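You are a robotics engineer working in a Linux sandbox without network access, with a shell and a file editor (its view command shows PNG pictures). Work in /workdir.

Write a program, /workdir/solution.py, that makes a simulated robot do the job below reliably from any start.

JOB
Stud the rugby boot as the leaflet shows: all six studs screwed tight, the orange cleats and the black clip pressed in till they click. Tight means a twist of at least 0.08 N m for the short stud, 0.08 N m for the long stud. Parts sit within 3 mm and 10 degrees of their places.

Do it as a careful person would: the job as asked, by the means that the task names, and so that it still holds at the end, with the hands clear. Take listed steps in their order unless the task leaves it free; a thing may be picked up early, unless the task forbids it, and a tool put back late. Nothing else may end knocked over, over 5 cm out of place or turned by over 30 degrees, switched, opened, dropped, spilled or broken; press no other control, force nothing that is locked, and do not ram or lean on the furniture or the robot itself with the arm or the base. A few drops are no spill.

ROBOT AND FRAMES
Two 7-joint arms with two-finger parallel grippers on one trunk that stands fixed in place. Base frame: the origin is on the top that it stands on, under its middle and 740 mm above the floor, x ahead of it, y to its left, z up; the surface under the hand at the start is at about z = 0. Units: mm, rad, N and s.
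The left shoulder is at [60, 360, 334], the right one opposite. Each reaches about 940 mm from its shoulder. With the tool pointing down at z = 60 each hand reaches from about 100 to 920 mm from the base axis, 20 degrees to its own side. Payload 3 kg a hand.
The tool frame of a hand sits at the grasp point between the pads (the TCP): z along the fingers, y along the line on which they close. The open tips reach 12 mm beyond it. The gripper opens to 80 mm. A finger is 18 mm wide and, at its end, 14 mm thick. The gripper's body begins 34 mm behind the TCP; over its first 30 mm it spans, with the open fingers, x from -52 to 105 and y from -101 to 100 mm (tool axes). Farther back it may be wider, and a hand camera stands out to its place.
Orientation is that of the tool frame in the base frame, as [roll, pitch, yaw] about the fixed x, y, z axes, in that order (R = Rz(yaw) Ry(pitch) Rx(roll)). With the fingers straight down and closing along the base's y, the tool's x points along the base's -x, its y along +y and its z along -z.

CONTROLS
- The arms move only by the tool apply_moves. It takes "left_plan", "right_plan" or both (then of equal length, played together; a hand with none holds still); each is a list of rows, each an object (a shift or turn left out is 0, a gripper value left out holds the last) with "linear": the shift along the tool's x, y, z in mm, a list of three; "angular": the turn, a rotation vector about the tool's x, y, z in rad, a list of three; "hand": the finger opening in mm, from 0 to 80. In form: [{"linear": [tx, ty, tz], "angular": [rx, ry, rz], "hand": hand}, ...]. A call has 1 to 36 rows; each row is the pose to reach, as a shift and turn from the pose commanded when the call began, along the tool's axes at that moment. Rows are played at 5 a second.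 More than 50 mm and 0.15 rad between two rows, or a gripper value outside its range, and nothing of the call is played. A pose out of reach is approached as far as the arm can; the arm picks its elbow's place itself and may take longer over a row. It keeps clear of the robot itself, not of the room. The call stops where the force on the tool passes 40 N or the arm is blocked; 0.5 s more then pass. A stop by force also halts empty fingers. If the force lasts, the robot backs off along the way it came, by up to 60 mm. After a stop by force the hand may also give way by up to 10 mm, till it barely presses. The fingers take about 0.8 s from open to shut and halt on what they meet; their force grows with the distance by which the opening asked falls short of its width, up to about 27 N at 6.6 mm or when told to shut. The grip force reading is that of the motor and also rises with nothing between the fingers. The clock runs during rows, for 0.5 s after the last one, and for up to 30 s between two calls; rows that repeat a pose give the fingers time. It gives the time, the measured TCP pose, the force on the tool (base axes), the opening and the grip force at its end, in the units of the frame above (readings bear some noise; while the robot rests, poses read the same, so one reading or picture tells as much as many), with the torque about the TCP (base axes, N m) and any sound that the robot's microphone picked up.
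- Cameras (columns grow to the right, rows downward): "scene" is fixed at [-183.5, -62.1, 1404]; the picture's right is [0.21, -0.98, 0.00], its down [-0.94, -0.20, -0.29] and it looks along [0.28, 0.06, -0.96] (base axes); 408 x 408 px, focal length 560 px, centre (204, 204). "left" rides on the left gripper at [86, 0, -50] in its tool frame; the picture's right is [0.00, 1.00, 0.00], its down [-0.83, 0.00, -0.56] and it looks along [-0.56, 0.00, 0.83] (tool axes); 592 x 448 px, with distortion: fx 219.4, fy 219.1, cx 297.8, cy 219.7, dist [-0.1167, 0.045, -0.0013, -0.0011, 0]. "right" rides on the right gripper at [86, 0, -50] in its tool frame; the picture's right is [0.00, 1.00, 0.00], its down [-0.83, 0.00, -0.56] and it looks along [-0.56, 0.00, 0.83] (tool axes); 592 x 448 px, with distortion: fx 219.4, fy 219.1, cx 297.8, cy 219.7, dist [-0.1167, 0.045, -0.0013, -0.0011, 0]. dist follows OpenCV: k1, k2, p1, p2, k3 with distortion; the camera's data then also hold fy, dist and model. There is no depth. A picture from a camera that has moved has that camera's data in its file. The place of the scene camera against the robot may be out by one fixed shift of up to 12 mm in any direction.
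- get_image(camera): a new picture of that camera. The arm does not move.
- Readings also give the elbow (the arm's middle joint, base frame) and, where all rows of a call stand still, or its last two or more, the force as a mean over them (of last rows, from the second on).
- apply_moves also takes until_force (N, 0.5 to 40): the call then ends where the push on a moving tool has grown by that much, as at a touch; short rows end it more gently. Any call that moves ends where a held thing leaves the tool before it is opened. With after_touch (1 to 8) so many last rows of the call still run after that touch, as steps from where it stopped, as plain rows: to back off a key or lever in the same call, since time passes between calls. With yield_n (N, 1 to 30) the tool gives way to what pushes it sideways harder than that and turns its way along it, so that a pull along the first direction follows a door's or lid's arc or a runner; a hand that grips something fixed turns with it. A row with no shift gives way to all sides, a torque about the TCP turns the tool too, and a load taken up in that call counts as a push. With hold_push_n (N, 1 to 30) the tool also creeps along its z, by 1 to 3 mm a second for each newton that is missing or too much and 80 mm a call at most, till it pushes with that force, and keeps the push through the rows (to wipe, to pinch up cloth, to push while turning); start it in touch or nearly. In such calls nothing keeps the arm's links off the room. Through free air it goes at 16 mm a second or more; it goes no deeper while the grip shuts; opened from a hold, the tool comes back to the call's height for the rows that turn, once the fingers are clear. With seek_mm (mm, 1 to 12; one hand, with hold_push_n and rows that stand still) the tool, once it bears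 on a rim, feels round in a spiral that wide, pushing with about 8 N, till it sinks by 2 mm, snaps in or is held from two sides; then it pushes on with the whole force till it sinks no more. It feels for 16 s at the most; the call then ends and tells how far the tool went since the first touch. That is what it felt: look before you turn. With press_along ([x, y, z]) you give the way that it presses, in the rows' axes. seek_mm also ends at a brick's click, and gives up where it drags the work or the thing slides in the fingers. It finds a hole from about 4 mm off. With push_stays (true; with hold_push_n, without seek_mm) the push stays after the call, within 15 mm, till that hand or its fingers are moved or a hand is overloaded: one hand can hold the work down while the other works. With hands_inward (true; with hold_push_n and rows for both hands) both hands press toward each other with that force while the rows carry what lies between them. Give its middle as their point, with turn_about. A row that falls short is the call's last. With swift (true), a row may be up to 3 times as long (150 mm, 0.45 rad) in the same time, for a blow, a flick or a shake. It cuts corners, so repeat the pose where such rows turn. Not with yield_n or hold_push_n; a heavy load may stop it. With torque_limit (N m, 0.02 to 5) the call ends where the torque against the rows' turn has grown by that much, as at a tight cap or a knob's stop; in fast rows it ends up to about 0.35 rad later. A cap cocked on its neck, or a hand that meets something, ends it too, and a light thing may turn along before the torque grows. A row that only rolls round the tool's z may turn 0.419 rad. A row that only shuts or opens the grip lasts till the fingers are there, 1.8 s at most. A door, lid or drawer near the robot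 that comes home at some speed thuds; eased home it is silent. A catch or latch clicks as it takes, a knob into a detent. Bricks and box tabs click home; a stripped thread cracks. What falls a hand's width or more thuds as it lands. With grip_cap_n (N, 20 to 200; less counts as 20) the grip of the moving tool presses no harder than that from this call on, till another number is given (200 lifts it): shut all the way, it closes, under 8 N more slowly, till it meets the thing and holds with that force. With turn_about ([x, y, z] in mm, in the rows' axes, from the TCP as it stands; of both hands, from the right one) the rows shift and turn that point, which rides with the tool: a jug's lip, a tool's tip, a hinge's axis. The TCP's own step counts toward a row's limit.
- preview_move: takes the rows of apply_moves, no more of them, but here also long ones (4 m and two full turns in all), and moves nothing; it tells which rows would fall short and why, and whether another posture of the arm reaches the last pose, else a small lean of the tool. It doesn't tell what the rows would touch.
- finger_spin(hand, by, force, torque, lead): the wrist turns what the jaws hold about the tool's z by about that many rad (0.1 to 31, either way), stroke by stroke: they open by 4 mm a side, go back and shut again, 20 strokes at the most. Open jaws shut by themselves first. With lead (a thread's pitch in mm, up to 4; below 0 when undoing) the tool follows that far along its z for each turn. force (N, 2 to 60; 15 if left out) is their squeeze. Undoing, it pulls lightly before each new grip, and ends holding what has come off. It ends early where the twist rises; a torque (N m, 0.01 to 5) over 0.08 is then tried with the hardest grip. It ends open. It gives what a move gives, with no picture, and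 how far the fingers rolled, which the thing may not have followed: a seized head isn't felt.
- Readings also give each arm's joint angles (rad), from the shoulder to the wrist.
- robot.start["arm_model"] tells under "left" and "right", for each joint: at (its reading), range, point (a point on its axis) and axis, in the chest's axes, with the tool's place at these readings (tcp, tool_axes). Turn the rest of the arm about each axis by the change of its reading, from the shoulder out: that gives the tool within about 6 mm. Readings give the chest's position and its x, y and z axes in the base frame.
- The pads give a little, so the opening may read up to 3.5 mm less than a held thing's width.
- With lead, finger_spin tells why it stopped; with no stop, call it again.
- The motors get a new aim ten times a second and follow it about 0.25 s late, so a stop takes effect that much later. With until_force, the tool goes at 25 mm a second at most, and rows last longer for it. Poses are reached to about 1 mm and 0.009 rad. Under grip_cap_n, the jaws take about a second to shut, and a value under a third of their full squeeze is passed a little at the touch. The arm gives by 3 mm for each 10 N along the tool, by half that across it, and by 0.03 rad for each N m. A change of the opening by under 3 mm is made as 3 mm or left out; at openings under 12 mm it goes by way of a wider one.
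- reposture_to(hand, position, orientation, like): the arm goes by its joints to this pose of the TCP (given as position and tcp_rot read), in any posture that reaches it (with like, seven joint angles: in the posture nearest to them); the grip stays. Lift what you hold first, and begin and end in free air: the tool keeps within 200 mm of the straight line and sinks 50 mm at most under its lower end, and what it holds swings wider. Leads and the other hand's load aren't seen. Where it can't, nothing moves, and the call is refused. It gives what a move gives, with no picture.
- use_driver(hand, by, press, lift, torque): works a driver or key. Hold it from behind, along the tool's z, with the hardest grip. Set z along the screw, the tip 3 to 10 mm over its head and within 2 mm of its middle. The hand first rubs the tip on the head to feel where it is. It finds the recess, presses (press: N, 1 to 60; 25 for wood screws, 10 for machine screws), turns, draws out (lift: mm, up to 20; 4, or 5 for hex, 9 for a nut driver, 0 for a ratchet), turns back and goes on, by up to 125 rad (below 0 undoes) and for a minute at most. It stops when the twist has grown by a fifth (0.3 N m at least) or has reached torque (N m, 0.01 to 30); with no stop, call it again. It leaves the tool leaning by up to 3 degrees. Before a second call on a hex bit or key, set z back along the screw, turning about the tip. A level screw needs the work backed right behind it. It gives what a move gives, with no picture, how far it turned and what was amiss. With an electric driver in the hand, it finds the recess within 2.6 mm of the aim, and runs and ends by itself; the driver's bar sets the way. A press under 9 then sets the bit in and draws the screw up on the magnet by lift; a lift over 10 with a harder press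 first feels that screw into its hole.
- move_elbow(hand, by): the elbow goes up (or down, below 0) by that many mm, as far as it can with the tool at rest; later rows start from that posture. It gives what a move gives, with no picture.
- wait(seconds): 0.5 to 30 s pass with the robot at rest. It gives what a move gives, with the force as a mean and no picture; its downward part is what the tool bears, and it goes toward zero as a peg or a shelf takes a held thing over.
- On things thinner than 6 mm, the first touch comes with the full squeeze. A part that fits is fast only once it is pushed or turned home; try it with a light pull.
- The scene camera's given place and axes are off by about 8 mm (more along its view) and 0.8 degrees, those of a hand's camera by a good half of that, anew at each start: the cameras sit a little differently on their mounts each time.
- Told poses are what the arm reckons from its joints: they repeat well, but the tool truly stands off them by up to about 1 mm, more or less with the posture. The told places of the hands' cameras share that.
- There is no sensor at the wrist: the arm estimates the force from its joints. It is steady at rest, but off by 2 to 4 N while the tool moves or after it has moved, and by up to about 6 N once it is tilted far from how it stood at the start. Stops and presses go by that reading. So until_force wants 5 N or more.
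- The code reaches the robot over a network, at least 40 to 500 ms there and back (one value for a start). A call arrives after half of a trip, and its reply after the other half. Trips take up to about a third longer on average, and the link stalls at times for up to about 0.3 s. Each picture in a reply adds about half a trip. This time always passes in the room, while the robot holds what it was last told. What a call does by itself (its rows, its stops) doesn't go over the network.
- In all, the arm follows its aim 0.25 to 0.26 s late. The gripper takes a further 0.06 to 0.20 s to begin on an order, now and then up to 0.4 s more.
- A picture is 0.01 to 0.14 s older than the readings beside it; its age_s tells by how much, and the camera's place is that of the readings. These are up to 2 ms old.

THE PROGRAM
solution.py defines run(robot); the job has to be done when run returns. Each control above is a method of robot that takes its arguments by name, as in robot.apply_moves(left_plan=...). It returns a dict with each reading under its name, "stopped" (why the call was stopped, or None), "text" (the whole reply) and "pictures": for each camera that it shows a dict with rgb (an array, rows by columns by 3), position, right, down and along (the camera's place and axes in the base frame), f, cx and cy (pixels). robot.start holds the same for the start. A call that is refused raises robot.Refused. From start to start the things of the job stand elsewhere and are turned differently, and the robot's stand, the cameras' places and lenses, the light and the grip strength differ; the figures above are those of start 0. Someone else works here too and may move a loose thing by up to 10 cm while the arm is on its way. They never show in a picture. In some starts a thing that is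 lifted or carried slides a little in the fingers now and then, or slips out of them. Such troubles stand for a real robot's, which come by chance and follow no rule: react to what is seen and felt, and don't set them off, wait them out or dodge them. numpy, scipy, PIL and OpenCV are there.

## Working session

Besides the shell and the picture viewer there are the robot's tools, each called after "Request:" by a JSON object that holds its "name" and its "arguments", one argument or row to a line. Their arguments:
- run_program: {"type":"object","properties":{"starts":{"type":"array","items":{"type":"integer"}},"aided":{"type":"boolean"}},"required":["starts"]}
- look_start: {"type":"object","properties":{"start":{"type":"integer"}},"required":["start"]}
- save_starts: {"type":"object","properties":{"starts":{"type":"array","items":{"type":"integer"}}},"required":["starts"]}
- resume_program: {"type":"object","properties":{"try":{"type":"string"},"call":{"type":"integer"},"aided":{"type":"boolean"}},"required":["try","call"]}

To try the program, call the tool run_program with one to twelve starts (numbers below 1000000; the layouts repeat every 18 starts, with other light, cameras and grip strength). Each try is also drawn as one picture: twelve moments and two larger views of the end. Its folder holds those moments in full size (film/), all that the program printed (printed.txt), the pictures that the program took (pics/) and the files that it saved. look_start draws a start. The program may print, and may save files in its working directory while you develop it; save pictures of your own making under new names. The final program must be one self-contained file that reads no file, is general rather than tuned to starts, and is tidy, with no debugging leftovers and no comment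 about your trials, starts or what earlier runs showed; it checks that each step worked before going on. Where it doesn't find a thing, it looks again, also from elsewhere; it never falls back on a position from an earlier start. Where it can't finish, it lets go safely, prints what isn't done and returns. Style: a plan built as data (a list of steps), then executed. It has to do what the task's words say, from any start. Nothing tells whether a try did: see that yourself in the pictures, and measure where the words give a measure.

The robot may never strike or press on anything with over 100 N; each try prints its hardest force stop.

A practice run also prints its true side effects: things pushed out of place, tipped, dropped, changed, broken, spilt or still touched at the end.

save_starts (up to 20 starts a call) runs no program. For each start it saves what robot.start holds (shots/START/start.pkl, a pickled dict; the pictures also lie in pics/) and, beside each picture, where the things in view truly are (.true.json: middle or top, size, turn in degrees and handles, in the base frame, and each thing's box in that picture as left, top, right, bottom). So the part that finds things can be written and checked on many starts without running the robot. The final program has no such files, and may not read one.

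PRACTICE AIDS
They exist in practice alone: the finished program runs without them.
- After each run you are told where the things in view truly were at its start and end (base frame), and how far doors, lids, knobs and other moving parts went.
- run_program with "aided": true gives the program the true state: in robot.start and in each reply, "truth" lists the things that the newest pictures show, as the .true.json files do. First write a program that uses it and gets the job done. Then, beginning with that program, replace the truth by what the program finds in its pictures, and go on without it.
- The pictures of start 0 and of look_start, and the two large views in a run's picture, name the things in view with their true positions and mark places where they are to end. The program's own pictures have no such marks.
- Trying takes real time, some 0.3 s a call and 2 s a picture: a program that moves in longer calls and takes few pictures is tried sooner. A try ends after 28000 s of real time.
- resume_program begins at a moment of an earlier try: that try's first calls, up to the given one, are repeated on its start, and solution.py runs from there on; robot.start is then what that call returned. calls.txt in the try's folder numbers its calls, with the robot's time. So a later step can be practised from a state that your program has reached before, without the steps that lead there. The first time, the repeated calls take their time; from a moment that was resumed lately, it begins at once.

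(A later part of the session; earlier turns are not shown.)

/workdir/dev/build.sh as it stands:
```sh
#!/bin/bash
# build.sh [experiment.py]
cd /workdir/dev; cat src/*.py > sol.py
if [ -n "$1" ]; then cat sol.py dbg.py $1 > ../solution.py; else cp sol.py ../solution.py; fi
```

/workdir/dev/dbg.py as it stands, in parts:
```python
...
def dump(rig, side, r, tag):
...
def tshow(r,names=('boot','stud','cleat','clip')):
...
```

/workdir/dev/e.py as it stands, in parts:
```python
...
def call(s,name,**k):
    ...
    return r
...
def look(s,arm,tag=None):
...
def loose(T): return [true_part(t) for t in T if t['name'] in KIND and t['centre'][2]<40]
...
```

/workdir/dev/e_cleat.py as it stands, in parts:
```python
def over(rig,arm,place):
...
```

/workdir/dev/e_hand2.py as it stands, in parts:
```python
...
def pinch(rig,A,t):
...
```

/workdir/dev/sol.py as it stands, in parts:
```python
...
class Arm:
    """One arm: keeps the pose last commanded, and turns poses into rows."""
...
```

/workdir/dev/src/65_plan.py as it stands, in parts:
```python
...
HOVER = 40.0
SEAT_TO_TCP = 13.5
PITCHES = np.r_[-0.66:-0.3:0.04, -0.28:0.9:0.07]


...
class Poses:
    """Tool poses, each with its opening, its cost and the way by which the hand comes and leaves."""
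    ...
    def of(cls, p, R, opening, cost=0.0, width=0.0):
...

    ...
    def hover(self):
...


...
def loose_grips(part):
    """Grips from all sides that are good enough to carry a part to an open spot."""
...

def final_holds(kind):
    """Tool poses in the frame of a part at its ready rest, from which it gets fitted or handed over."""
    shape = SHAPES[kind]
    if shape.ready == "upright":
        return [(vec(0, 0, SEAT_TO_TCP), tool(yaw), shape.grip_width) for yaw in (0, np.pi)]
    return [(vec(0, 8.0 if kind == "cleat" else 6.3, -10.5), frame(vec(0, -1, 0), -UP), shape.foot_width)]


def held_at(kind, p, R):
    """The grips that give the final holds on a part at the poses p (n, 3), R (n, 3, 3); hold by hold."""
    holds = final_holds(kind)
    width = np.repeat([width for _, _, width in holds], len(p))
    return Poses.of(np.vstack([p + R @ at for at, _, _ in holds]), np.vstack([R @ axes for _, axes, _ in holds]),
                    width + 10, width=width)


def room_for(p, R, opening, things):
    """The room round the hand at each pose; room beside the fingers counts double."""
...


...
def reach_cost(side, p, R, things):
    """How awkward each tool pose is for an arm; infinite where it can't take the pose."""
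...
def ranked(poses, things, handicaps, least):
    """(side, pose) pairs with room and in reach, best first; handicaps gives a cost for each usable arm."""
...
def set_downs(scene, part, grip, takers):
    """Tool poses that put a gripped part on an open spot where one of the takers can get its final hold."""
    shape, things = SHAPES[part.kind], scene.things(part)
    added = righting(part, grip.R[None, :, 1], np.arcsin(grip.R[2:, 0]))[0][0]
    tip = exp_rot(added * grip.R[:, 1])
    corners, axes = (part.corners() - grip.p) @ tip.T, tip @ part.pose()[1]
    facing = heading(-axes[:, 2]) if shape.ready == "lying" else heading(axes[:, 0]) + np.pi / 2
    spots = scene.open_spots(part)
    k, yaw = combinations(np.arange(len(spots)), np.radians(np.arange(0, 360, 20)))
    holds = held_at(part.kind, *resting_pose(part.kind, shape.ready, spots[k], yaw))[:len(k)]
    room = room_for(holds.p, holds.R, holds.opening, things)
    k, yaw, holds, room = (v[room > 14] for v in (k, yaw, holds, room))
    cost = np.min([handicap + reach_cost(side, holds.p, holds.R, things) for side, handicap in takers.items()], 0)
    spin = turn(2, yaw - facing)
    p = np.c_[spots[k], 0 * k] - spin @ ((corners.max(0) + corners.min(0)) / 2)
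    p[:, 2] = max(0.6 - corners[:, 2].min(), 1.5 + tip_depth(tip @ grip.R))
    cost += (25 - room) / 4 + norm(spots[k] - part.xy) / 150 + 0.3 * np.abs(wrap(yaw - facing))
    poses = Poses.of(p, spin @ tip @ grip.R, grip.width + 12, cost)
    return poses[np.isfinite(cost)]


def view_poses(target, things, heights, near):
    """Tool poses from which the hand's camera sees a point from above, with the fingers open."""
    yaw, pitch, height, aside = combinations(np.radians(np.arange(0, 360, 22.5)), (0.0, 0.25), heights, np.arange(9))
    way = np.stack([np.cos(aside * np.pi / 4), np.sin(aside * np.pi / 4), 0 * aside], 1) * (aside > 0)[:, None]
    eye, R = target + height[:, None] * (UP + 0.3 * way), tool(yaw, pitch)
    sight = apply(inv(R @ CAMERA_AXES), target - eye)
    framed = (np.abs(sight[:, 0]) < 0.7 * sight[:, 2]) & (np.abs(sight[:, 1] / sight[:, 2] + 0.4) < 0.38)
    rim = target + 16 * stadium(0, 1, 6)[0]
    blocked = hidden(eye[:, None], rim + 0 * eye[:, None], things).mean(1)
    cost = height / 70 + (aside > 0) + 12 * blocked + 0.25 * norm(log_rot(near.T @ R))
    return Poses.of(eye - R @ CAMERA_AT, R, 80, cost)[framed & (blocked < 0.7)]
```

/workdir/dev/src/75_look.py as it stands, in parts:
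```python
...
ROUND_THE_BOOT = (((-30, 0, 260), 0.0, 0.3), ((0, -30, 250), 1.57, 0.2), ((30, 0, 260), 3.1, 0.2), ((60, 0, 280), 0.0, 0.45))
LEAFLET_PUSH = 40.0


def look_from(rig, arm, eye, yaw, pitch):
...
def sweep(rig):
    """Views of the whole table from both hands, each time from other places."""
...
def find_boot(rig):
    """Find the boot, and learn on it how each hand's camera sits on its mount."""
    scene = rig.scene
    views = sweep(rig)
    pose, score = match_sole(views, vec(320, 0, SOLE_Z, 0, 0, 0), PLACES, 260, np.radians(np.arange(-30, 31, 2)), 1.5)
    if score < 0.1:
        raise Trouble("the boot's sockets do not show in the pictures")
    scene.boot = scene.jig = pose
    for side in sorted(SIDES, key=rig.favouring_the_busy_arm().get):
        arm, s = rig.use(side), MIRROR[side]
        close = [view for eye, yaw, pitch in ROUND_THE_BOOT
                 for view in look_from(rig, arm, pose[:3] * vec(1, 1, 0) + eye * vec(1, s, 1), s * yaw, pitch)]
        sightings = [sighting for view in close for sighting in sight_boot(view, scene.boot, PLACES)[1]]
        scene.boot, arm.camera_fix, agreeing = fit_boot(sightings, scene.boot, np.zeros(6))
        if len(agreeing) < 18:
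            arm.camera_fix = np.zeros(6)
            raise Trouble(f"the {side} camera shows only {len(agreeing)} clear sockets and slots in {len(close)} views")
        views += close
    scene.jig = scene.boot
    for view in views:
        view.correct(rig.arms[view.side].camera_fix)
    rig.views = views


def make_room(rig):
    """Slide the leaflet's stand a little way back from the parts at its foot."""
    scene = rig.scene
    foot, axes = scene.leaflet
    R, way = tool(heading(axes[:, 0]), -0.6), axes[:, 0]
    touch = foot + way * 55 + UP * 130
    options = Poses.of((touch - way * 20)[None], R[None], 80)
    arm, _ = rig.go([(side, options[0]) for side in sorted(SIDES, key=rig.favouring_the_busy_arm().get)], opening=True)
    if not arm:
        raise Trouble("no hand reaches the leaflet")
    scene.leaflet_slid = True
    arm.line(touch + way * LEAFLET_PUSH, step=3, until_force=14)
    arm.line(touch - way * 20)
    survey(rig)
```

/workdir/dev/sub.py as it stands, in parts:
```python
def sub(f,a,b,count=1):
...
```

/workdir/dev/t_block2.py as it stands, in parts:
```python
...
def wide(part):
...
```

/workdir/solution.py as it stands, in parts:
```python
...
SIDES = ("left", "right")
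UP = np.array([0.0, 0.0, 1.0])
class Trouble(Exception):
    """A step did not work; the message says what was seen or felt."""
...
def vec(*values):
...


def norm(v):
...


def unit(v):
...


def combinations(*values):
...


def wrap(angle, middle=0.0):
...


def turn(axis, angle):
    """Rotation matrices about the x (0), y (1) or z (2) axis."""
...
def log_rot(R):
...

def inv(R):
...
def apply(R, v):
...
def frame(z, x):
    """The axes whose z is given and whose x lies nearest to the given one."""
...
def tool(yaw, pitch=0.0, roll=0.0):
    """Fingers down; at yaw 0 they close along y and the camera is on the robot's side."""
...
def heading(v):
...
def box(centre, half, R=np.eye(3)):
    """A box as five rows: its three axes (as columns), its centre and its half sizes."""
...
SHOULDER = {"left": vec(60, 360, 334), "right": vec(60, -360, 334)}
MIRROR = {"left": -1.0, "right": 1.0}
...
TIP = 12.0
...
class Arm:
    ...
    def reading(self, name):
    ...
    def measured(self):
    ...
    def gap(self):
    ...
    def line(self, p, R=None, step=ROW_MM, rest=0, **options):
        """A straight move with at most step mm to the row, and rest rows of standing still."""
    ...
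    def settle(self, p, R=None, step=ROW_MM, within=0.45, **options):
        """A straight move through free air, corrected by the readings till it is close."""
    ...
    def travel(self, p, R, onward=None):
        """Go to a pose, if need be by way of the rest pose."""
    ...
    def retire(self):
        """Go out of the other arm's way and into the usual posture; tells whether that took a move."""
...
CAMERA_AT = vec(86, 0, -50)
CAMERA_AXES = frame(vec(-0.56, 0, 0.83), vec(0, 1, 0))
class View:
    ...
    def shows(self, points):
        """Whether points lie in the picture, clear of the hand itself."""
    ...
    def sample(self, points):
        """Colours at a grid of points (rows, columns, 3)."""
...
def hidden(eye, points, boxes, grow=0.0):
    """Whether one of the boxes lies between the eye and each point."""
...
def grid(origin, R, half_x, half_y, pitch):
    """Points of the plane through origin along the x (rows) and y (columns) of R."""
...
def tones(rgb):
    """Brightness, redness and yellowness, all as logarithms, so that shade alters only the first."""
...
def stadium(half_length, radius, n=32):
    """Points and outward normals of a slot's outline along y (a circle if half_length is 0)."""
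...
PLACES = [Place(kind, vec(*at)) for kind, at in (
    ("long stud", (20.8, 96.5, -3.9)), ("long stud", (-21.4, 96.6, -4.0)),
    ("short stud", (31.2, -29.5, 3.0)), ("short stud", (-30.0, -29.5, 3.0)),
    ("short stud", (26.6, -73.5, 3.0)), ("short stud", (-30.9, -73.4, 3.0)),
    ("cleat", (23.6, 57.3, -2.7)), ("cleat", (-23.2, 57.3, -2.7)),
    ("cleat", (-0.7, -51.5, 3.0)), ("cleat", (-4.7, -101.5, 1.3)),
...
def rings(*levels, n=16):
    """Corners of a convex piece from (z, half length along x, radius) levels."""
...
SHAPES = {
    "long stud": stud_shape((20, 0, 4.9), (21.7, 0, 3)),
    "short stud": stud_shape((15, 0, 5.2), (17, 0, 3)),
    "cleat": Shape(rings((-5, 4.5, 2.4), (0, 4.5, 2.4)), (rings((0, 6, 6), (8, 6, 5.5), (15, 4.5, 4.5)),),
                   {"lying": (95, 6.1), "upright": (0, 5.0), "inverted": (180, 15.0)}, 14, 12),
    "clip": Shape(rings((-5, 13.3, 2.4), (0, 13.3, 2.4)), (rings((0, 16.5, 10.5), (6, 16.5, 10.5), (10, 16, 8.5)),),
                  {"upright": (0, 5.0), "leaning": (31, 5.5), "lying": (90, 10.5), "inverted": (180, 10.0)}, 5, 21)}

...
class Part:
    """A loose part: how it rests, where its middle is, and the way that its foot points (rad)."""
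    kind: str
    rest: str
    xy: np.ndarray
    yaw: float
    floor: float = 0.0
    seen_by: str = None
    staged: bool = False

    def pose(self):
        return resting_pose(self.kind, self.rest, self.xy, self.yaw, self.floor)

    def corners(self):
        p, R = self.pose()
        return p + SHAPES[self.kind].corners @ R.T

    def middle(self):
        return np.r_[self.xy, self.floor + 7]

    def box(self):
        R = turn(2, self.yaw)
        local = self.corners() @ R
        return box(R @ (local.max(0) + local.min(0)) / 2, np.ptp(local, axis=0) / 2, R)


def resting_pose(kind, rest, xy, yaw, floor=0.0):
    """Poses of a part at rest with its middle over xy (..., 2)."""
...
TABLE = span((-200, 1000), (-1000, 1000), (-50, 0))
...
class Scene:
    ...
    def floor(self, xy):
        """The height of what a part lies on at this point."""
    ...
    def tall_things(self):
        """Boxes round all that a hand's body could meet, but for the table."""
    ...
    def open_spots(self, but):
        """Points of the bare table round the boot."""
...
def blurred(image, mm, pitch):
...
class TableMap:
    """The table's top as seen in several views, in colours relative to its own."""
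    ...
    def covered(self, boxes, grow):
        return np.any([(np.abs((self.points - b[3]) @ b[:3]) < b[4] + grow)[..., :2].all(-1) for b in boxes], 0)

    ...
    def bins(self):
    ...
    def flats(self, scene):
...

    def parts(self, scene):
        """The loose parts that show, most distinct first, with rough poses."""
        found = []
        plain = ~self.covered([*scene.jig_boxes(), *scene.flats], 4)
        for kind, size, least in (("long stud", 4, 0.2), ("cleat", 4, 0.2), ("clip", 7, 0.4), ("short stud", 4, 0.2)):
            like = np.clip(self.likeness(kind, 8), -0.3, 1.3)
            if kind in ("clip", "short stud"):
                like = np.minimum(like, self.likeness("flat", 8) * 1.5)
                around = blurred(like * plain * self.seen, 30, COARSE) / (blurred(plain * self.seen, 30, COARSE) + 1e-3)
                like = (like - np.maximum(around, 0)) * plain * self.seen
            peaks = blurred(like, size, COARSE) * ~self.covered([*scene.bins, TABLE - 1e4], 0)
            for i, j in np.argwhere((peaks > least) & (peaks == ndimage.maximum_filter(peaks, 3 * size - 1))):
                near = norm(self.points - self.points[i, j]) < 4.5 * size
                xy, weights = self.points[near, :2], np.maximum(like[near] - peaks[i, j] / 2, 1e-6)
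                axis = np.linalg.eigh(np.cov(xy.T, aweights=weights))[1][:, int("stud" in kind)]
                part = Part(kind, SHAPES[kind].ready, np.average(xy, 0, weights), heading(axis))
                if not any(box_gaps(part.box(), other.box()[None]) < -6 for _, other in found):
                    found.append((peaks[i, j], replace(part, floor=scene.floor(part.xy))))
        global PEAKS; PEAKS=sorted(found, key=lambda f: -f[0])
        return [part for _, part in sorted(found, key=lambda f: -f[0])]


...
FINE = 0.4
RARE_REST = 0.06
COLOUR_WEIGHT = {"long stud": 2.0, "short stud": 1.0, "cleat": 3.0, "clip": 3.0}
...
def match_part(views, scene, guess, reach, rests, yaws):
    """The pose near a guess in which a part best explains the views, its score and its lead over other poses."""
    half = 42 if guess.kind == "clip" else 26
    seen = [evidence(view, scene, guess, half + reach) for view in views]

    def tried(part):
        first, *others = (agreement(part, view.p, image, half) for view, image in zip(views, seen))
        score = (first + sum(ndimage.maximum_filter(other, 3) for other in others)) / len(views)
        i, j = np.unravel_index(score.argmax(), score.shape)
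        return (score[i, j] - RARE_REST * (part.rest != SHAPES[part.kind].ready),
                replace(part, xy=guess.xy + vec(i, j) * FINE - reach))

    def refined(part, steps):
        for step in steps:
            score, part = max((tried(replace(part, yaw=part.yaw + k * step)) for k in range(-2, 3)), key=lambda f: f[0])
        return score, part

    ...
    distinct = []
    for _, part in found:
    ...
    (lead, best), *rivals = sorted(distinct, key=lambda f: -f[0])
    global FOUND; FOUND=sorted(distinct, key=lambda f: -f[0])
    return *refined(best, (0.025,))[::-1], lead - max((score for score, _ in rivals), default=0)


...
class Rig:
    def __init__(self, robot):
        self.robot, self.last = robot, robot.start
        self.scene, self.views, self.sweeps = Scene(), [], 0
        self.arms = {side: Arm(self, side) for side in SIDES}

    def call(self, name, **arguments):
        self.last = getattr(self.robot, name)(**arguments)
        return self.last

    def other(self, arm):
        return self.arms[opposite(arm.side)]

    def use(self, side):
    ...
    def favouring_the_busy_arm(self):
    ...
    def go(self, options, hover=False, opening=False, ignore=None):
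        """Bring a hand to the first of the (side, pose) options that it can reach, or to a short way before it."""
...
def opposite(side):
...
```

View /workdir/v.png

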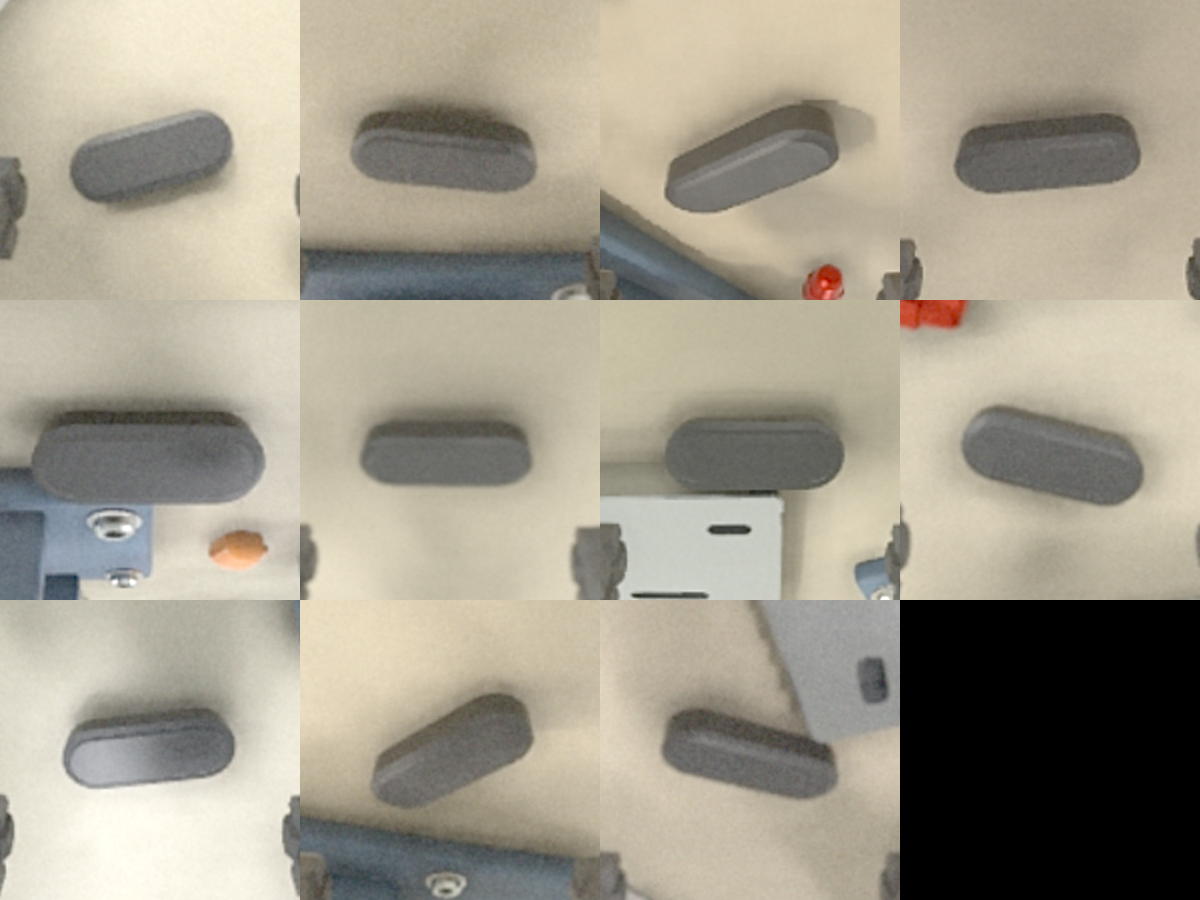

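```bash
cd /workdir/dev; cat sub.py
python - <<'E'
from sub import sub
# shapes
sub('50','''(rings((0, 16.5, 10.5), (6, 16.5, 10.5), (10, 16, 8.5)),),
                  {"upright": (0, 5.0), "leaning": (31, 5.5), "lying": (90, 10.5), "inverted": (180, 10.0)}, 5, 21)}''',
'''(rings((0, 16.5, 10.5), (8, 16.5, 10.5), (10, 16.5, 9)),),
                  {"upright": (0, 5.0), "leaning": (31, 5.5), "lying": (90, 10.5)}, 5, 21)}''')
sub('50','''    staged: bool = False
''','''    staged: bool = False
    failures: int = 0
''')
# find
sub('62','''    def parts(self, scene):
        """The loose parts that show, most distinct first, with rough poses."""''','''    def parts(self, scene, least):
        """The loose parts that show at least so well, most distinct first, with rough poses."""''')
sub('62','''        for kind, size, least in (("long stud", 4, 0.2), ("cleat", 4, 0.2), ("clip", 7, 0.4), ("short stud", 4, 0.2)):''',
'''        for kind, size in (("long stud", 4), ("cleat", 4), ("clip", 7), ("short stud", 4)):''')
sub('62','''~self.covered([*scene.bins, TABLE - 1e4], 0)''','''~self.covered(scene.bins, 0)''')
sub('62','''        return np.any([(np.abs((self.points - b[3]) @ b[:3]) < b[4] + grow)[..., :2].all(-1) for b in boxes], 0)''',
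'''        inside = [(np.abs((self.points - b[3]) @ b[:3]) < b[4] + grow)[..., :2].all(-1) for b in boxes]
        return np.any([np.zeros_like(self.seen), *inside], 0)''')
sub('62','''        global PEAKS; PEAKS=sorted(found, key=lambda f: -f[0])
''','')
sub('63','''    global FOUND; FOUND=sorted(distinct, key=lambda f: -f[0])
''','')
sub('63','''        return (score[i, j] - RARE_REST * (part.rest != SHAPES[part.kind].ready),''','''        return (score[i, j] * (1 if part.rest == SHAPES[part.kind].ready else RARE_REST),''')
sub('63','RARE_REST = 0.06','RARE_REST = 0.96')
# plan
sub('65','''SEAT_TO_TCP = 13.5
''','''SEAT_TO_TCP = 13.5
SEAT_TO_PINCH, PINCH_STANDOFF = 9.0, 3.3
''')
sub('65','''def final_holds(kind):
    """Tool poses in the frame of a part at its ready rest, from which it gets fitted or handed over."""
    shape = SHAPES[kind]
    if shape.ready == "upright":
        return [(vec(0, 0, SEAT_TO_TCP), tool(yaw), shape.grip_width) for yaw in (0, np.pi)]
    return [(vec(0, 8.0 if kind == "cleat" else 6.3, -10.5), frame(vec(0, -1, 0), -UP), shape.foot_width)]


def held_at(kind, p, R):
    """The grips that give the final holds on a part at the poses p (n, 3), R (n, 3, 3); hold by hold."""
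    holds = final_holds(kind)
    width = np.repeat([width for _, _, width in holds], len(p))
    return Poses.of(np.vstack([p + R @ at for at, _, _ in holds]), np.vstack([R @ axes for _, axes, _ in holds]),
                    width + 10, width=width)
''','''def pinch(kind):
    """The tool's pose, in the frame of a lying part, when it pinches the foot with the fingers against the seat."""
    return vec(0, 14.2 - SHAPES[kind].rests["lying"][1], -SEAT_TO_PINCH), frame(vec(0, -1, 0), -UP)


def final_grips(kind, p, R):
    """The grips from which a part gets fitted or handed over, at its ready poses p (n, 3), R (n, 3, 3)."""
    shape = SHAPES[kind]
    if shape.ready == "upright":
        return Poses.of(np.vstack([p + R[..., 2] * SEAT_TO_TCP] * 2), np.vstack([R @ tool(0), R @ tool(np.pi)]),
                        shape.grip_width + 10, width=shape.grip_width)
    at, axes = pinch(kind)
    return Poses.of(p + R @ (at - PINCH_STANDOFF * UP), R @ axes, max(shape.foot_width + 5, 13), width=shape.foot_width)
''')
sub('65','''    holds = held_at(part.kind, *resting_pose(part.kind, shape.ready, spots[k], yaw))[:len(k)]
    room = room_for(holds.p, holds.R, holds.opening, things)
    k, yaw, holds, room = (v[room > 14] for v in (k, yaw, holds, room))
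    cost = np.min([handicap + reach_cost(side, holds.p, holds.R, things) for side, handicap in takers.items()], 0)
''','''    holds = final_grips(part.kind, *resting_pose(part.kind, shape.ready, spots[k], yaw))[:len(k)]
    room = room_for(holds.p, holds.R, holds.opening, things)
    k, yaw, holds, room = (v[room > 14] for v in (k, yaw, holds, room))
    cost = np.min([handicap + np.max([reach_cost(side, holds.p + lift * UP, turn(2, askew) @ holds.R, things)
                                      for lift, askew in ((0, 0.2), (HOVER, -0.2))], 0)
                   for side, handicap in takers.items()], 0)
''')
sub('65','''    cost += (25 - room) / 4 + norm(spots[k] - part.xy) / 150 + 0.3 * np.abs(wrap(yaw - facing))
''','''    carried = norm(spots[k] - part.xy)
    cost += (25 - room) / 4 + carried / 150 + 0.3 * np.abs(wrap(yaw - facing)) + 3 * part.staged * (carried < 60)
''')
s=open('src/65_plan.py').read()
s=s[:s.index('def view_poses')]+'''def view_poses(target, things, near, earlier):
    """Tool poses from which the hand's camera sees a point: from above, or from another side than earlier views."""
    slants = [0 * UP, *(slant * way for slant in ((0.4, 0.8) if earlier else (0.3, 0.6)) for way in stadium(0, 1, 8)[0])]
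    yaw, pitch, reach, k = combinations(np.radians(np.arange(0, 360, 22.5)), (0.0, 0.25), VIEW_DISTANCES, range(len(slants)))
    way, R = unit(UP + np.array(slants)[k]), tool(yaw, pitch)
    eye = target + reach[:, None] * way
    sight = apply(inv(R @ CAMERA_AXES), -way)
    framed = (np.abs(sight[:, 0]) < 0.7 * sight[:, 2]) & (np.abs(sight[:, 1] / sight[:, 2] + 0.35) < 0.43)
    rim = target + 16 * stadium(0, 1, 6)[0]
    blocked = hidden(eye[:, None], rim + 0 * eye[:, None], things).mean(1)
    cost = reach / 70 + 12 * blocked + 0.25 * norm(log_rot(near.T @ R))
    if earlier:
        cost += 8 * (1.3 - np.min([norm(way - unit(view.p - target)) for view in earlier], 0))
    else:
        cost += 3.5 * norm(way - UP)
    return Poses.of(eye - R @ CAMERA_AT, R, 80, cost)[framed & (blocked < 0.7)]
'''
s=s.replace("PITCHES = np.r_","VIEW_DISTANCES = (130, 155, 190, 235)\nPITCHES = np.r_")
open('src/65_plan.py','w').write(s)
# rig
sub('70','''        self.last = getattr(self.robot, name)(**arguments)
        return self.last
''','''        try:
            self.last = getattr(self.robot, name)(**arguments)
        except self.robot.Refused as refusal:
            raise Trouble(f"{name} was refused: {refusal}") from refusal
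        return self.last
''')
sub('70','''        self.scene, self.views, self.sweeps = Scene(), [], 0
''','''        self.scene, self.views, self.sweeps = Scene(), [], 0
        self.aims = {}
''')
sub('75','''    if score < 0.1:
        raise Trouble("the boot's sockets do not show in the pictures")
''','''    if score < 0.03:
        raise Trouble("the boot's sockets do not show in the pictures")
''')
s=open('src/75_look.py').read()
s=s[:s.index('def make_room')]+'''def survey(rig, least=0.33):
    """Map the table afresh: the leaflet, the other things on it and the loose parts."""
    scene = rig.scene
    views, rig.views = rig.views or sweep(rig), []
    leaflet, agreeing = locate_leaflet(views, scene.jig)
    if agreeing > 1.0:
        scene.leaflet = leaflet
    elif scene.leaflet is None:
        raise Trouble("the leaflet does not show in the pictures")
    table = TableMap(views, scene)
    scene.bins, scene.flats = table.bins(), table.flats(scene)
    scene.parts = table.parts(scene, least)


def choose(rig, kind):
    """The loose part of a kind to go on with; the table is searched again if none is known."""
    for least in (0.33, 0.2, 0.12, None):
        parts = [part for part in rig.scene.parts if part.kind == kind]
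        if parts:
            return min(parts, key=lambda part: (part.failures, not part.staged, part.seen_by is None))
        if least:
            survey(rig, least)
    raise Trouble(f"no loose {kind} shows on the table")


def inspect(rig, part, handicaps):
    """Measure a part from close by, from several sides if its pose is in doubt; forget it if it isn't there."""
    scene, views, least = rig.scene, [], LEAST_MATCH[part.kind]
    while len(views) < 3:
        near = rig.arms[min(handicaps, key=handicaps.get)].R
        poses = view_poses(part.middle(), scene.tall_things(), near, views)
        arm, _ = rig.go(ranked(poses, scene.things(), handicaps, 10), opening=True)
        if not arm:
            break
        handicaps = {arm.side: 0.0}
        views.append(rig.look(arm))
        seen, score, lead = match_part(views, scene, part, 12, SHAPES[part.kind].rests, np.radians(np.arange(0, 360, 15)))
        plain = seen.rest == "lying" and part.kind != "clip" and score > 1.2 * least and lead > 0.15 * score
        if plain or score < 0.5 * least:
            break
    if not views:
        part.failures += 1
        raise Trouble(f"no hand gets a view of the {part.kind} at {np.round(part.xy)}")
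    scene.parts.remove(part)
    if score > least:
        scene.parts.insert(0, replace(seen, seen_by=views[0].side, floor=scene.floor(seen.xy)))


def confirm(rig, arm, part):
    """The part as the hand sees it from just before the grip, or None if it no longer lies as it did."""
    view = rig.look(arm)
    corners = part.corners()
    if (view.shows(corners) & ~hidden(view.p, corners, rig.scene.tall_things())).mean() < 0.7:
        return part
    seen, score, _ = match_part([view], rig.scene, part, 8, [part.rest], [part.yaw])
    if score > 0.55 * LEAST_MATCH[part.kind] and norm(seen.xy - part.xy) < 5 and abs(wrap(seen.yaw - part.yaw)) < 0.13:
        return seen
    part.seen_by = None
    return None


def make_room(rig):
    """Slide the leaflet's stand a little way back from the parts at its foot."""
    scene = rig.scene
    foot, axes = scene.leaflet
    R, way = tool(heading(axes[:, 0]), -0.6), axes[:, 0]
    touch = foot + way * 55 + UP * 130
    options = Poses.of((touch - way * 20)[None], R[None], 80)
    arm, _ = rig.go([(side, options[0]) for side in sorted(SIDES, key=rig.favouring_the_busy_arm().get)], opening=True)
    if not arm:
        raise Trouble("no hand reaches the leaflet")
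    scene.leaflet_slid = True
    arm.line(touch + way * LEAFLET_PUSH, step=3, until_force=14)
    arm.line(touch - way * 20)
    survey(rig)
'''
s=s.replace('LEAFLET_PUSH = 40.0\n','LEAFLET_PUSH = 40.0\nLEAST_MATCH = {"long stud": 1.1, "short stud": 0.85, "cleat": 1.5, "clip": 3.5}\n')
open('src/75_look.py','w').write(s)
E
cat > src/80_handle.py <<'E'


# ---------------------------------------------------------------- getting a part into the hand

HANDOVER_AT = vec(330, 0, 300)
PAD_GIVE = 1.5


def check_held(arm, width, slack=2.5):
    """Raise unless the fingers stand as far apart as the part between them is wide."""
    if abs(arm.gap() + PAD_GIVE - width) > slack or arm.gap() < 1.5:
        raise Trouble(f"the {arm.side} fingers stand {arm.gap():.1f} mm apart on a part {width:.0f} mm wide")


def pick(rig, arm, part, grip, final):
    """From just before a grip: look again, then take the part and lift it. False if it lies elsewhere."""
    seen = confirm(rig, arm, part)
    if not seen:
        return False
    spin = turn(2, (seen.yaw - part.yaw) * final)
    p, R = seen.middle() + spin @ (grip.p - part.middle()), spin @ grip.R
    try:
        arm.line(p + grip.back * 20, R)
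        arm.settle(p, R, until_force=12)
        if final and part.rest == "lying":
            arm.line(p - R[:, 0] * (PINCH_STANDOFF + 2.5), step=2)
        arm.grip(0)
        check_held(arm, grip.width, 2.5 if final else 0.45 * grip.width)
    except Trouble:
        part.seen_by, part.failures = None, part.failures + 1
        arm.grip(grip.opening)
        arm.line(p + grip.back * HOVER, R)
        raise
    rig.scene.parts.remove(part)
    arm.laden, width = True, arm.gap() + PAD_GIVE
    arm.line(arm.p + grip.back * HOVER, step=12)
    check_held(arm, width, 4.0)
    return True


def relocate(rig, part, takers, room):
    """Carry a part to an open spot; False if no hand has that much room to grip it."""
    scene, things = rig.scene, rig.scene.things(part)
    grips = ranked(loose_grips(part), things, rig.favouring_the_busy_arm(), room)
    arm, grip = rig.go(grips, hover=True, opening=True, ignore=part)
    if not arm:
        return False
    spots = list(islice(ranked(set_downs(scene, part, grip, takers), things, {arm.side: 0.0}, 4), 200))
    if not spots:
        part.failures += 1
        raise Trouble(f"there is no open spot for the {part.kind}")
    if pick(rig, arm, part, grip, final=False):
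        width = arm.gap() + PAD_GIVE
        _, down = rig.go(spots, hover=True)
        if down is None:
            raise Trouble(f"no open spot is in reach for the {part.kind}")
        check_held(arm, width, 4.0)
        set_down(arm, down)
        moved = down.R @ grip.R.T
        scene.parts.append(Part(part.kind, SHAPES[part.kind].ready, (down.p + moved @ (part.middle() - grip.p))[:2],
                                part.yaw + heading(moved[:, 0]), staged=True))
    return True


def set_down(arm, down):
    arm.line(down.p + down.back * 14)
    arm.line(down.p, step=4, until_force=7)
    arm.grip(arm.gap() + 13)
    arm.laden = False
    arm.line(down.hover(), step=15)


def let_go(rig):
    """Lay whatever the hands still hold on open spots of the table."""
    holding = [arm for arm in rig.arms.values() if arm.opening == 0 and arm.gap() > 1.5]
    for arm in rig.arms.values():
        arm.laden = arm in holding
    for arm in holding:
        spots = rig.scene.open_spots(None)
        k, yaw = combinations(np.arange(len(spots)), np.radians(np.arange(0, 360, 45)))
        downs = Poses.of(np.c_[spots[k], 0 * k + TIP + 2], tool(yaw), arm.gap() + 13, norm(spots[k] - arm.p[:2]) / 100)
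        _, down = rig.go(ranked(downs, rig.scene.things(), {arm.side: 0.0}, 14), hover=True)
        if down is None:
            raise Trouble(f"no open spot is in reach of the {arm.side} hand")
        set_down(arm, down)
        rig.scene.parts = []


def hand_over(rig, giver, kind):
    """Pass a part that is pinched at its foot to the other hand, which takes it along its axis."""
    taker, shape, s = rig.other(giver), SHAPES[kind], MIRROR[giver.side]
    R = frame(vec(0, s, -1), vec(0, -s, -1))
    axes = frame(R[:, 0], R[:, 2]) @ turn(2, s * np.pi / 2)
    taker.grip(shape.grip_width + 10)
    giver.travel(HANDOVER_AT, R)
    giver.settle(HANDOVER_AT, R)
    check_held(giver, shape.foot_width)
    at, pinching = pinch(kind)
    p = giver.measured()[0] - R @ pinching.T @ at - axes[:, 2] * SEAT_TO_TCP
    taker.travel(p - axes[:, 2] * 50, axes)
    try:
        taker.line(p - axes[:, 2] * 20)
        taker.settle(p, until_force=12)
        taker.grip(0)
        check_held(taker, shape.grip_width)
    except Trouble:
        taker.grip(shape.grip_width + 16)
        taker.line(p - axes[:, 2] * 60, step=20)
        raise
    giver.grip(shape.foot_width + 14)
    giver.laden, taker.laden = False, True
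    taker.line(p - axes[:, 2] * 60, step=20)
    giver.retire()
    check_held(taker, shape.grip_width)
    return taker


def fitters(rig, place):
    """The arms that can work at a place, each with a cost that grows as it nears its own base."""
    distances = {side: norm((rig.scene.mouth(place) - SHOULDER[side])[:2]) for side in SIDES}
    return {side: max(400 - r, 0) / 25 for side, r in distances.items() if r > 325}


def free_up(rig, part, takers):
    """Bring a part to where it can be taken for fitting, making room for that if need be."""
    scene = rig.scene
    foot, axes = scene.leaflet
    if relocate(rig, part, takers, 4.0):
        return
    if not scene.leaflet_slid and (foot[:2] - part.xy) @ axes[:2, 0] < 150:
        make_room(rig)
    elif not relocate(rig, part, takers, 0.1):
        part.failures += 1
        raise Trouble(f"no hand has room to grip the {part.kind} at {np.round(part.xy)}")


def fetch(rig, place):
    """Get a part for a place into a hand, ready to be fitted; gives that arm."""
    scene, shape = rig.scene, SHAPES[place.kind]
    takers = {side if shape.ready == "upright" else opposite(side): cost for side, cost in fitters(rig, place).items()}
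    for _ in range(20):
        part = choose(rig, place.kind)
        grips = final_grips(part.kind, *(v[None] for v in part.pose()))
        options = list(ranked(grips, scene.things(part), takers, 6)) if part.rest == shape.ready else []
        if part.seen_by is None:
            inspect(rig, part, {options[0][0]: 0.0} if options and part.staged else rig.favouring_the_busy_arm())
            continue
        arm, grip = rig.go(options, hover=True, opening=True, ignore=part)
        if not arm:
            free_up(rig, part, takers)
        elif pick(rig, arm, part, grip, final=True):
            return arm if shape.ready == "upright" else hand_over(rig, arm, part.kind)
    raise Trouble(f"no {place.kind} could be taken")
E
cat > src/85_fit.py <<'E'


# ---------------------------------------------------------------- fitting a part

FOOT_TO_TCP = SEAT_TO_TCP + 5
SEARCH = [vec(x, y, 0) for x, y in ((0, 0), (1.5, 0), (-1.5, 0), (0, 1.2), (0, -1.2), (3, 0), (-3, 0), (1.5, 1.2),
                                    (-1.5, -1.2), (1.5, -1.2), (-1.5, 1.2), (4.5, 0), (-4.5, 0))]
START_TURN, TEST_LIFT = 1.2, 5.0
TIGHTENING_TORQUE = 0.12
PRESS_FORCE = 32.0


def fitting_axes(scene, arm):
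    return tool(MIRROR[arm.side] * np.pi / 2 + scene.boot[5] / 100)


def look_at_place(rig, arm, place):
    """Measure the boot anew from above a place; tells whether the place's own mouth is open."""
    scene = rig.scene
    places = [other for other in PLACES if other is place or other not in scene.fitted]
    for height, aside in ((70, 45), (90, 75), (120, 60)):
        R = fitting_axes(scene, arm)
        arm.travel(scene.mouth(place) + height * UP - aside * R[:, 0], R)
        pose, sightings = sight_boot(rig.look(arm), scene.boot, places)
        is_open = any(seen is place for _, seen, _ in sightings)
        if is_open or len(sightings) > 2:
            scene.boot = pose
        if is_open or place in scene.fitted:
            break
    return is_open


def feel_down(arm, depth, force=2.5):
    """Lower the hand in small steps till it bears on something, by depth at most; tells whether it does."""
    pushes = []
    for _ in range(round(depth / 0.8)):
        arm.line(arm.p - 0.8 * UP, rest=1)
        pushes.append(arm.reading("contact_force")[2])
        if pushes[-1] > min(pushes) + force:
            return True
    return False


def sole_rise(before, after, mouth):
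    """By how much the sole round a mouth lies higher in one view than in another."""
    points = grid(mouth, np.eye(3), 24, 24, 0.5)
    shown = before.shows(points) & after.shows(points) & ~hidden(before.p, points, box(mouth + 15 * UP, (11, 11, 17))[None])

    def pattern(view, rise):
        tone = tones(view.sample(points + rise * UP))
        return np.tanh(10 * (blurred(tone, 0.5, 0.5) - blurred(tone, 3, 0.5)))[shown]

    reference = pattern(before, 0)
    return min(np.arange(-2, TEST_LIFT + 2, 0.5), key=lambda rise: np.square(pattern(after, rise) - reference).sum())


def catch_thread(rig, arm, mouth):
    """Set a stud on its socket and turn it a little; tells whether the boot then follows a light pull."""
    start, R, untouched = arm.p, arm.R, rig.look(arm)
    if not feel_down(arm, 10):
        arm.line(start)
        return False
    bearing = arm.p
    arm.line(bearing, R @ turn(2, START_TURN))
    touched = rig.look(arm)
    arm.line(bearing + TEST_LIFT * UP, step=2)
    pulled = rig.look(arm)
    caught = sole_rise(touched, pulled, mouth) > TEST_LIFT / 2
    arm.line(*((bearing + 0.5 * UP, arm.R) if caught else (start, R)), step=2)
    return caught


def snap_in(rig, arm, mouth):
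    """Lower a cleat or the clip, and press it home if its tongue has entered; tells whether it snapped in."""
    start = arm.p
    feel_down(arm, 12)
    if arm.measured()[0][2] - mouth[2] < FOOT_TO_TCP - 1.2:
        unloaded = arm.reading("contact_force")[2] - 2.5
        while arm.reading("contact_force")[2] - unloaded < PRESS_FORCE and arm.p[2] > mouth[2]:
            reply = arm.line(arm.p - 1.2 * UP, rest=1)
            if "snap" in reply["text"] or "click" in reply["text"]:
                return True
            if reply["stopped"]:
                break
    arm.line(start, step=4)
    return False


def insert(rig, place, engage):
    """Fetch a part and engage it in its place, trying round the aim that worked last; gives the arm."""
    scene, arm = rig.scene, fetch(rig, place)
    habit = arm.side, SHAPES[place.kind].ready
    for k, offset in enumerate(rig.aims.get(habit, 0 * UP) + SEARCH):
        if k % 3 == 0 and not look_at_place(rig, arm, place):
            raise Trouble(f"the place for the {place.kind} does not show")
        R, mouth = fitting_axes(scene, arm), scene.mouth(place)
        arm.settle(mouth + (FOOT_TO_TCP + 4.5) * UP + R @ offset, R, within=0.3)
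        check_held(arm, SHAPES[place.kind].grip_width)
        if engage(rig, arm, mouth):
            rig.aims[habit] = offset
            scene.fitted.append(place)
            return arm
    arm.line(arm.p + 50 * UP)
    raise Trouble(f"the {place.kind} does not enter its place")


def leave(rig, arm, place):
    """Open the fingers, lift the hand off a fitted part, and see that the part has stayed."""
    arm.line(arm.measured()[0])
    arm.grip(SHAPES[place.kind].grip_width + 11)
    arm.laden = False
    arm.line(arm.p + 50 * UP, step=15)
    if look_at_place(rig, arm, place):
        rig.scene.fitted.remove(place)
        raise Trouble(f"the {place.kind} has not stayed in its place")


def press_in(rig, place):
    leave(rig, insert(rig, place, snap_in), place)


def screw_in(rig, place):
    arm = insert(rig, place, catch_thread)
    for _ in range(5):
        reply = arm.call("finger_spin", hand=arm.side, by=20, force=20, torque=TIGHTENING_TORQUE, lead=0.8)
        arm.opening = arm.gap()
        if "rose to the torque" in reply["text"]:
            break
    tight = "rose to the torque" in reply["text"] and arm.p[2] - rig.scene.mouth(place)[2] < FOOT_TO_TCP - 1.5
    leave(rig, arm, place)
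    if not tight:
        raise Trouble(f"the {place.kind} did not come tight")
E
cat > src/90_job.py <<'E'


# ---------------------------------------------------------------- the job

TRIES = 6


@dataclass(frozen=True)
class Step:
    name: str
    action: object
    arguments: tuple = ()


def clear_hands(rig):
    let_go(rig)
    for arm in rig.arms.values():
        arm.retire()


def make_plan():
    """The steps, in the leaflet's order."""
    plan = [Step("find the boot", find_boot), Step("map the table", survey)]
    for k, place in enumerate(PLACES):
        number = sum(other.kind == place.kind for other in PLACES[:k + 1])
        verb, action = ("screw in", screw_in) if "stud" in place.kind else ("press in", press_in)
        plan.append(Step(f"{verb} {place.kind} {number}", action, (place,)))
    return [*plan, Step("take the hands clear", clear_hands)]


def carry_out(rig, step):
    """Do a step, starting it again with empty hands after any trouble; tells whether it worked."""
    for attempt in range(TRIES):
        try:
            if attempt:
                let_go(rig)
            step.action(rig, *step.arguments)
            return True
        except Trouble as trouble:
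            print(f"{step.name}: {trouble}")
    return False


def run(robot):
    rig, plan = Rig(robot), make_plan()
    while plan and carry_out(rig, plan[0]):
        plan.pop(0)
    if plan:
        carry_out(rig, plan[-1])
        print("Not done:", "; ".join(step.name for step in plan[:-1] or plan))
    else:
        print("The boot is studded.")
E
cat > e_full.py <<'E'
# ---- tracing
def L(*a):
    with open('log.txt','a') as f: print('##',*a,file=f)
def short(p): return f"{p.kind} {p.rest} {p.xy.round(1)} y{np.degrees(wrap(p.yaw)):.0f} f{p.floor:.0f}"
def nearest(rig,p):
    c=[q for q in loose(getattr(rig,'lastT',[])) if q.kind==p.kind]
    if not c: return ''
    q=min(c,key=lambda q:norm(q.xy-p.xy)); return f"true {q.rest} d{(p.xy-q.xy).round(1)} dy{np.degrees(wrap(p.yaw-q.yaw)):.0f}"
_mp=match_part
def match_part(views,scene,guess,reach,rests,yaws):
    r=_mp(views,scene,guess,reach,rests,yaws); L('match',len(views),short(r[0]),f's{r[1]:.2f} l{r[2]:.2f}',nearest(RIG,r[0])); return r
_sr=sole_rise
def sole_rise(*a):
    r=_sr(*a); L('rise',r); return r
_sb=sight_boot
def sight_boot(v,pose,places):
    r=_sb(v,pose,places); L('boot',r[0],len(r[1]),tshow(v.r) if v.r.get('truth') else ''); return r
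_sv=survey
def survey(rig,*a):
    _sv(rig,*a); L('survey',rig.scene.leaflet[0],[(p.kind,p.xy.round()) for p in rig.scene.parts])
_ll=locate_leaflet
def locate_leaflet(*a):
    r=_ll(*a); L('leaflet score',r[1]); return r
_co=carry_out
def carry_out(rig,step):
    global RIG; RIG=rig; rig.calls=getattr(rig,'calls',0); L('STEP',step.name)
    pickle.dump(freeze(rig),open(f'state_{rig.calls:04d}.state','wb'))
    r=_co(rig,step); L('END',step.name,r); TL.append(f"{rig.calls}@{rig.last['time']:.0f}"); return r
def freeze(rig):
    S=rig.scene
    return dict(scene={**vars(S),'parts':[vars(p) for p in S.parts],'fitted':[PLACES.index(p) for p in S.fitted]},aims=rig.aims,sweeps=rig.sweeps,arms={s:{k:v for k,v in vars(a).items() if k!='rig'} for s,a in rig.arms.items()})
def thaw(rig,d):
    s=d['scene']; rig.scene=Scene(**{**s,'parts':[Part(**p) for p in s['parts']],'fitted':[PLACES[k] for k in s['fitted']]}); rig.aims=d['aims']; rig.sweeps=d['sweeps']
    for side,a in d['arms'].items(): vars(rig.arms[side]).update(a)
_TI=Trouble.__init__
def _ti(s,m): _TI(s,m); L('TROUBLE',m)
Trouble.__init__=_ti
TL=[]
_run=run
def run(robot):
    try: _run(robot)
    finally: print(*TL)
E
cat log.py e_full.py > e.py; ./build.sh e.py; python -c "
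exec(open('/workdir/solution.py').read()); print([s.name for s in make_plan()])"; head -5 ../runs/020_start18/calls.txt; head -3 ../runs/020_start18/log.txt
```

```text
def sub(f,a,b,count=1):
    f=f if '.' in f else [x for x in __import__('glob').glob(f'/workdir/dev/src/{f}*')][0]
    s=open(f).read(); assert a in s,(f,a); open(f,'w').write(s.replace(a,b) if count==0 else s.replace(a,b,count))
['find the boot', 'map the table', 'screw in long stud 1', 'screw in long stud 2', 'screw in short stud 1', 'screw in short stud 2', 'screw in short stud 3', 'screw in short stud 4', 'press in cleat 1', 'press in cleat 2', 'press in cleat 3', 'press in cleat 4', 'press in clip 1', 'take the hands clear']
1 0.2 s preview_move
2 2.6 s apply_moves
3 5.2 s reposture_to
4 5.6 s preview_move
5 7.5 s apply_moves
1 apply sweep>use>retire>reach right p=[ 429.7 -475.3  339.6] gap=80.0 F=[-0.5  0.6 -0.3] t=2.6 [ 0.78 -0.86 -0.91  2.5  -0.66  1.33 -0.19] 
2 repos find_boot>sweep>use>retire right p=[ 430.3 -474.6  340.3] gap=80.0 F=[-1.  -0.5 -0.3] t=5.2 [-0.28 -0.5  -0.01  2.55 -0.01  1.09 -0.74] 
3 apply find_boot>sweep>look_from>reach left p=[473.6 130.1 303.8] gap=80.0 F=[-1.5  0.7 -1. ] t=7.5 [ 0.2  -0.09  0.27  2.22  0.12  1.19  0.41] 
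```

```bash
cd /workdir/dev; cat >> log.py <<'E'
_ir=Arm.in_reach
def in_reach(s,*a): s.rig.calls=getattr(s.rig,'calls',0)+1; return _ir(s,*a)
Arm.in_reach=in_reach
E
cat log.py e_full.py > e.py; ./build.sh e.py
```

```text
(no output)
```

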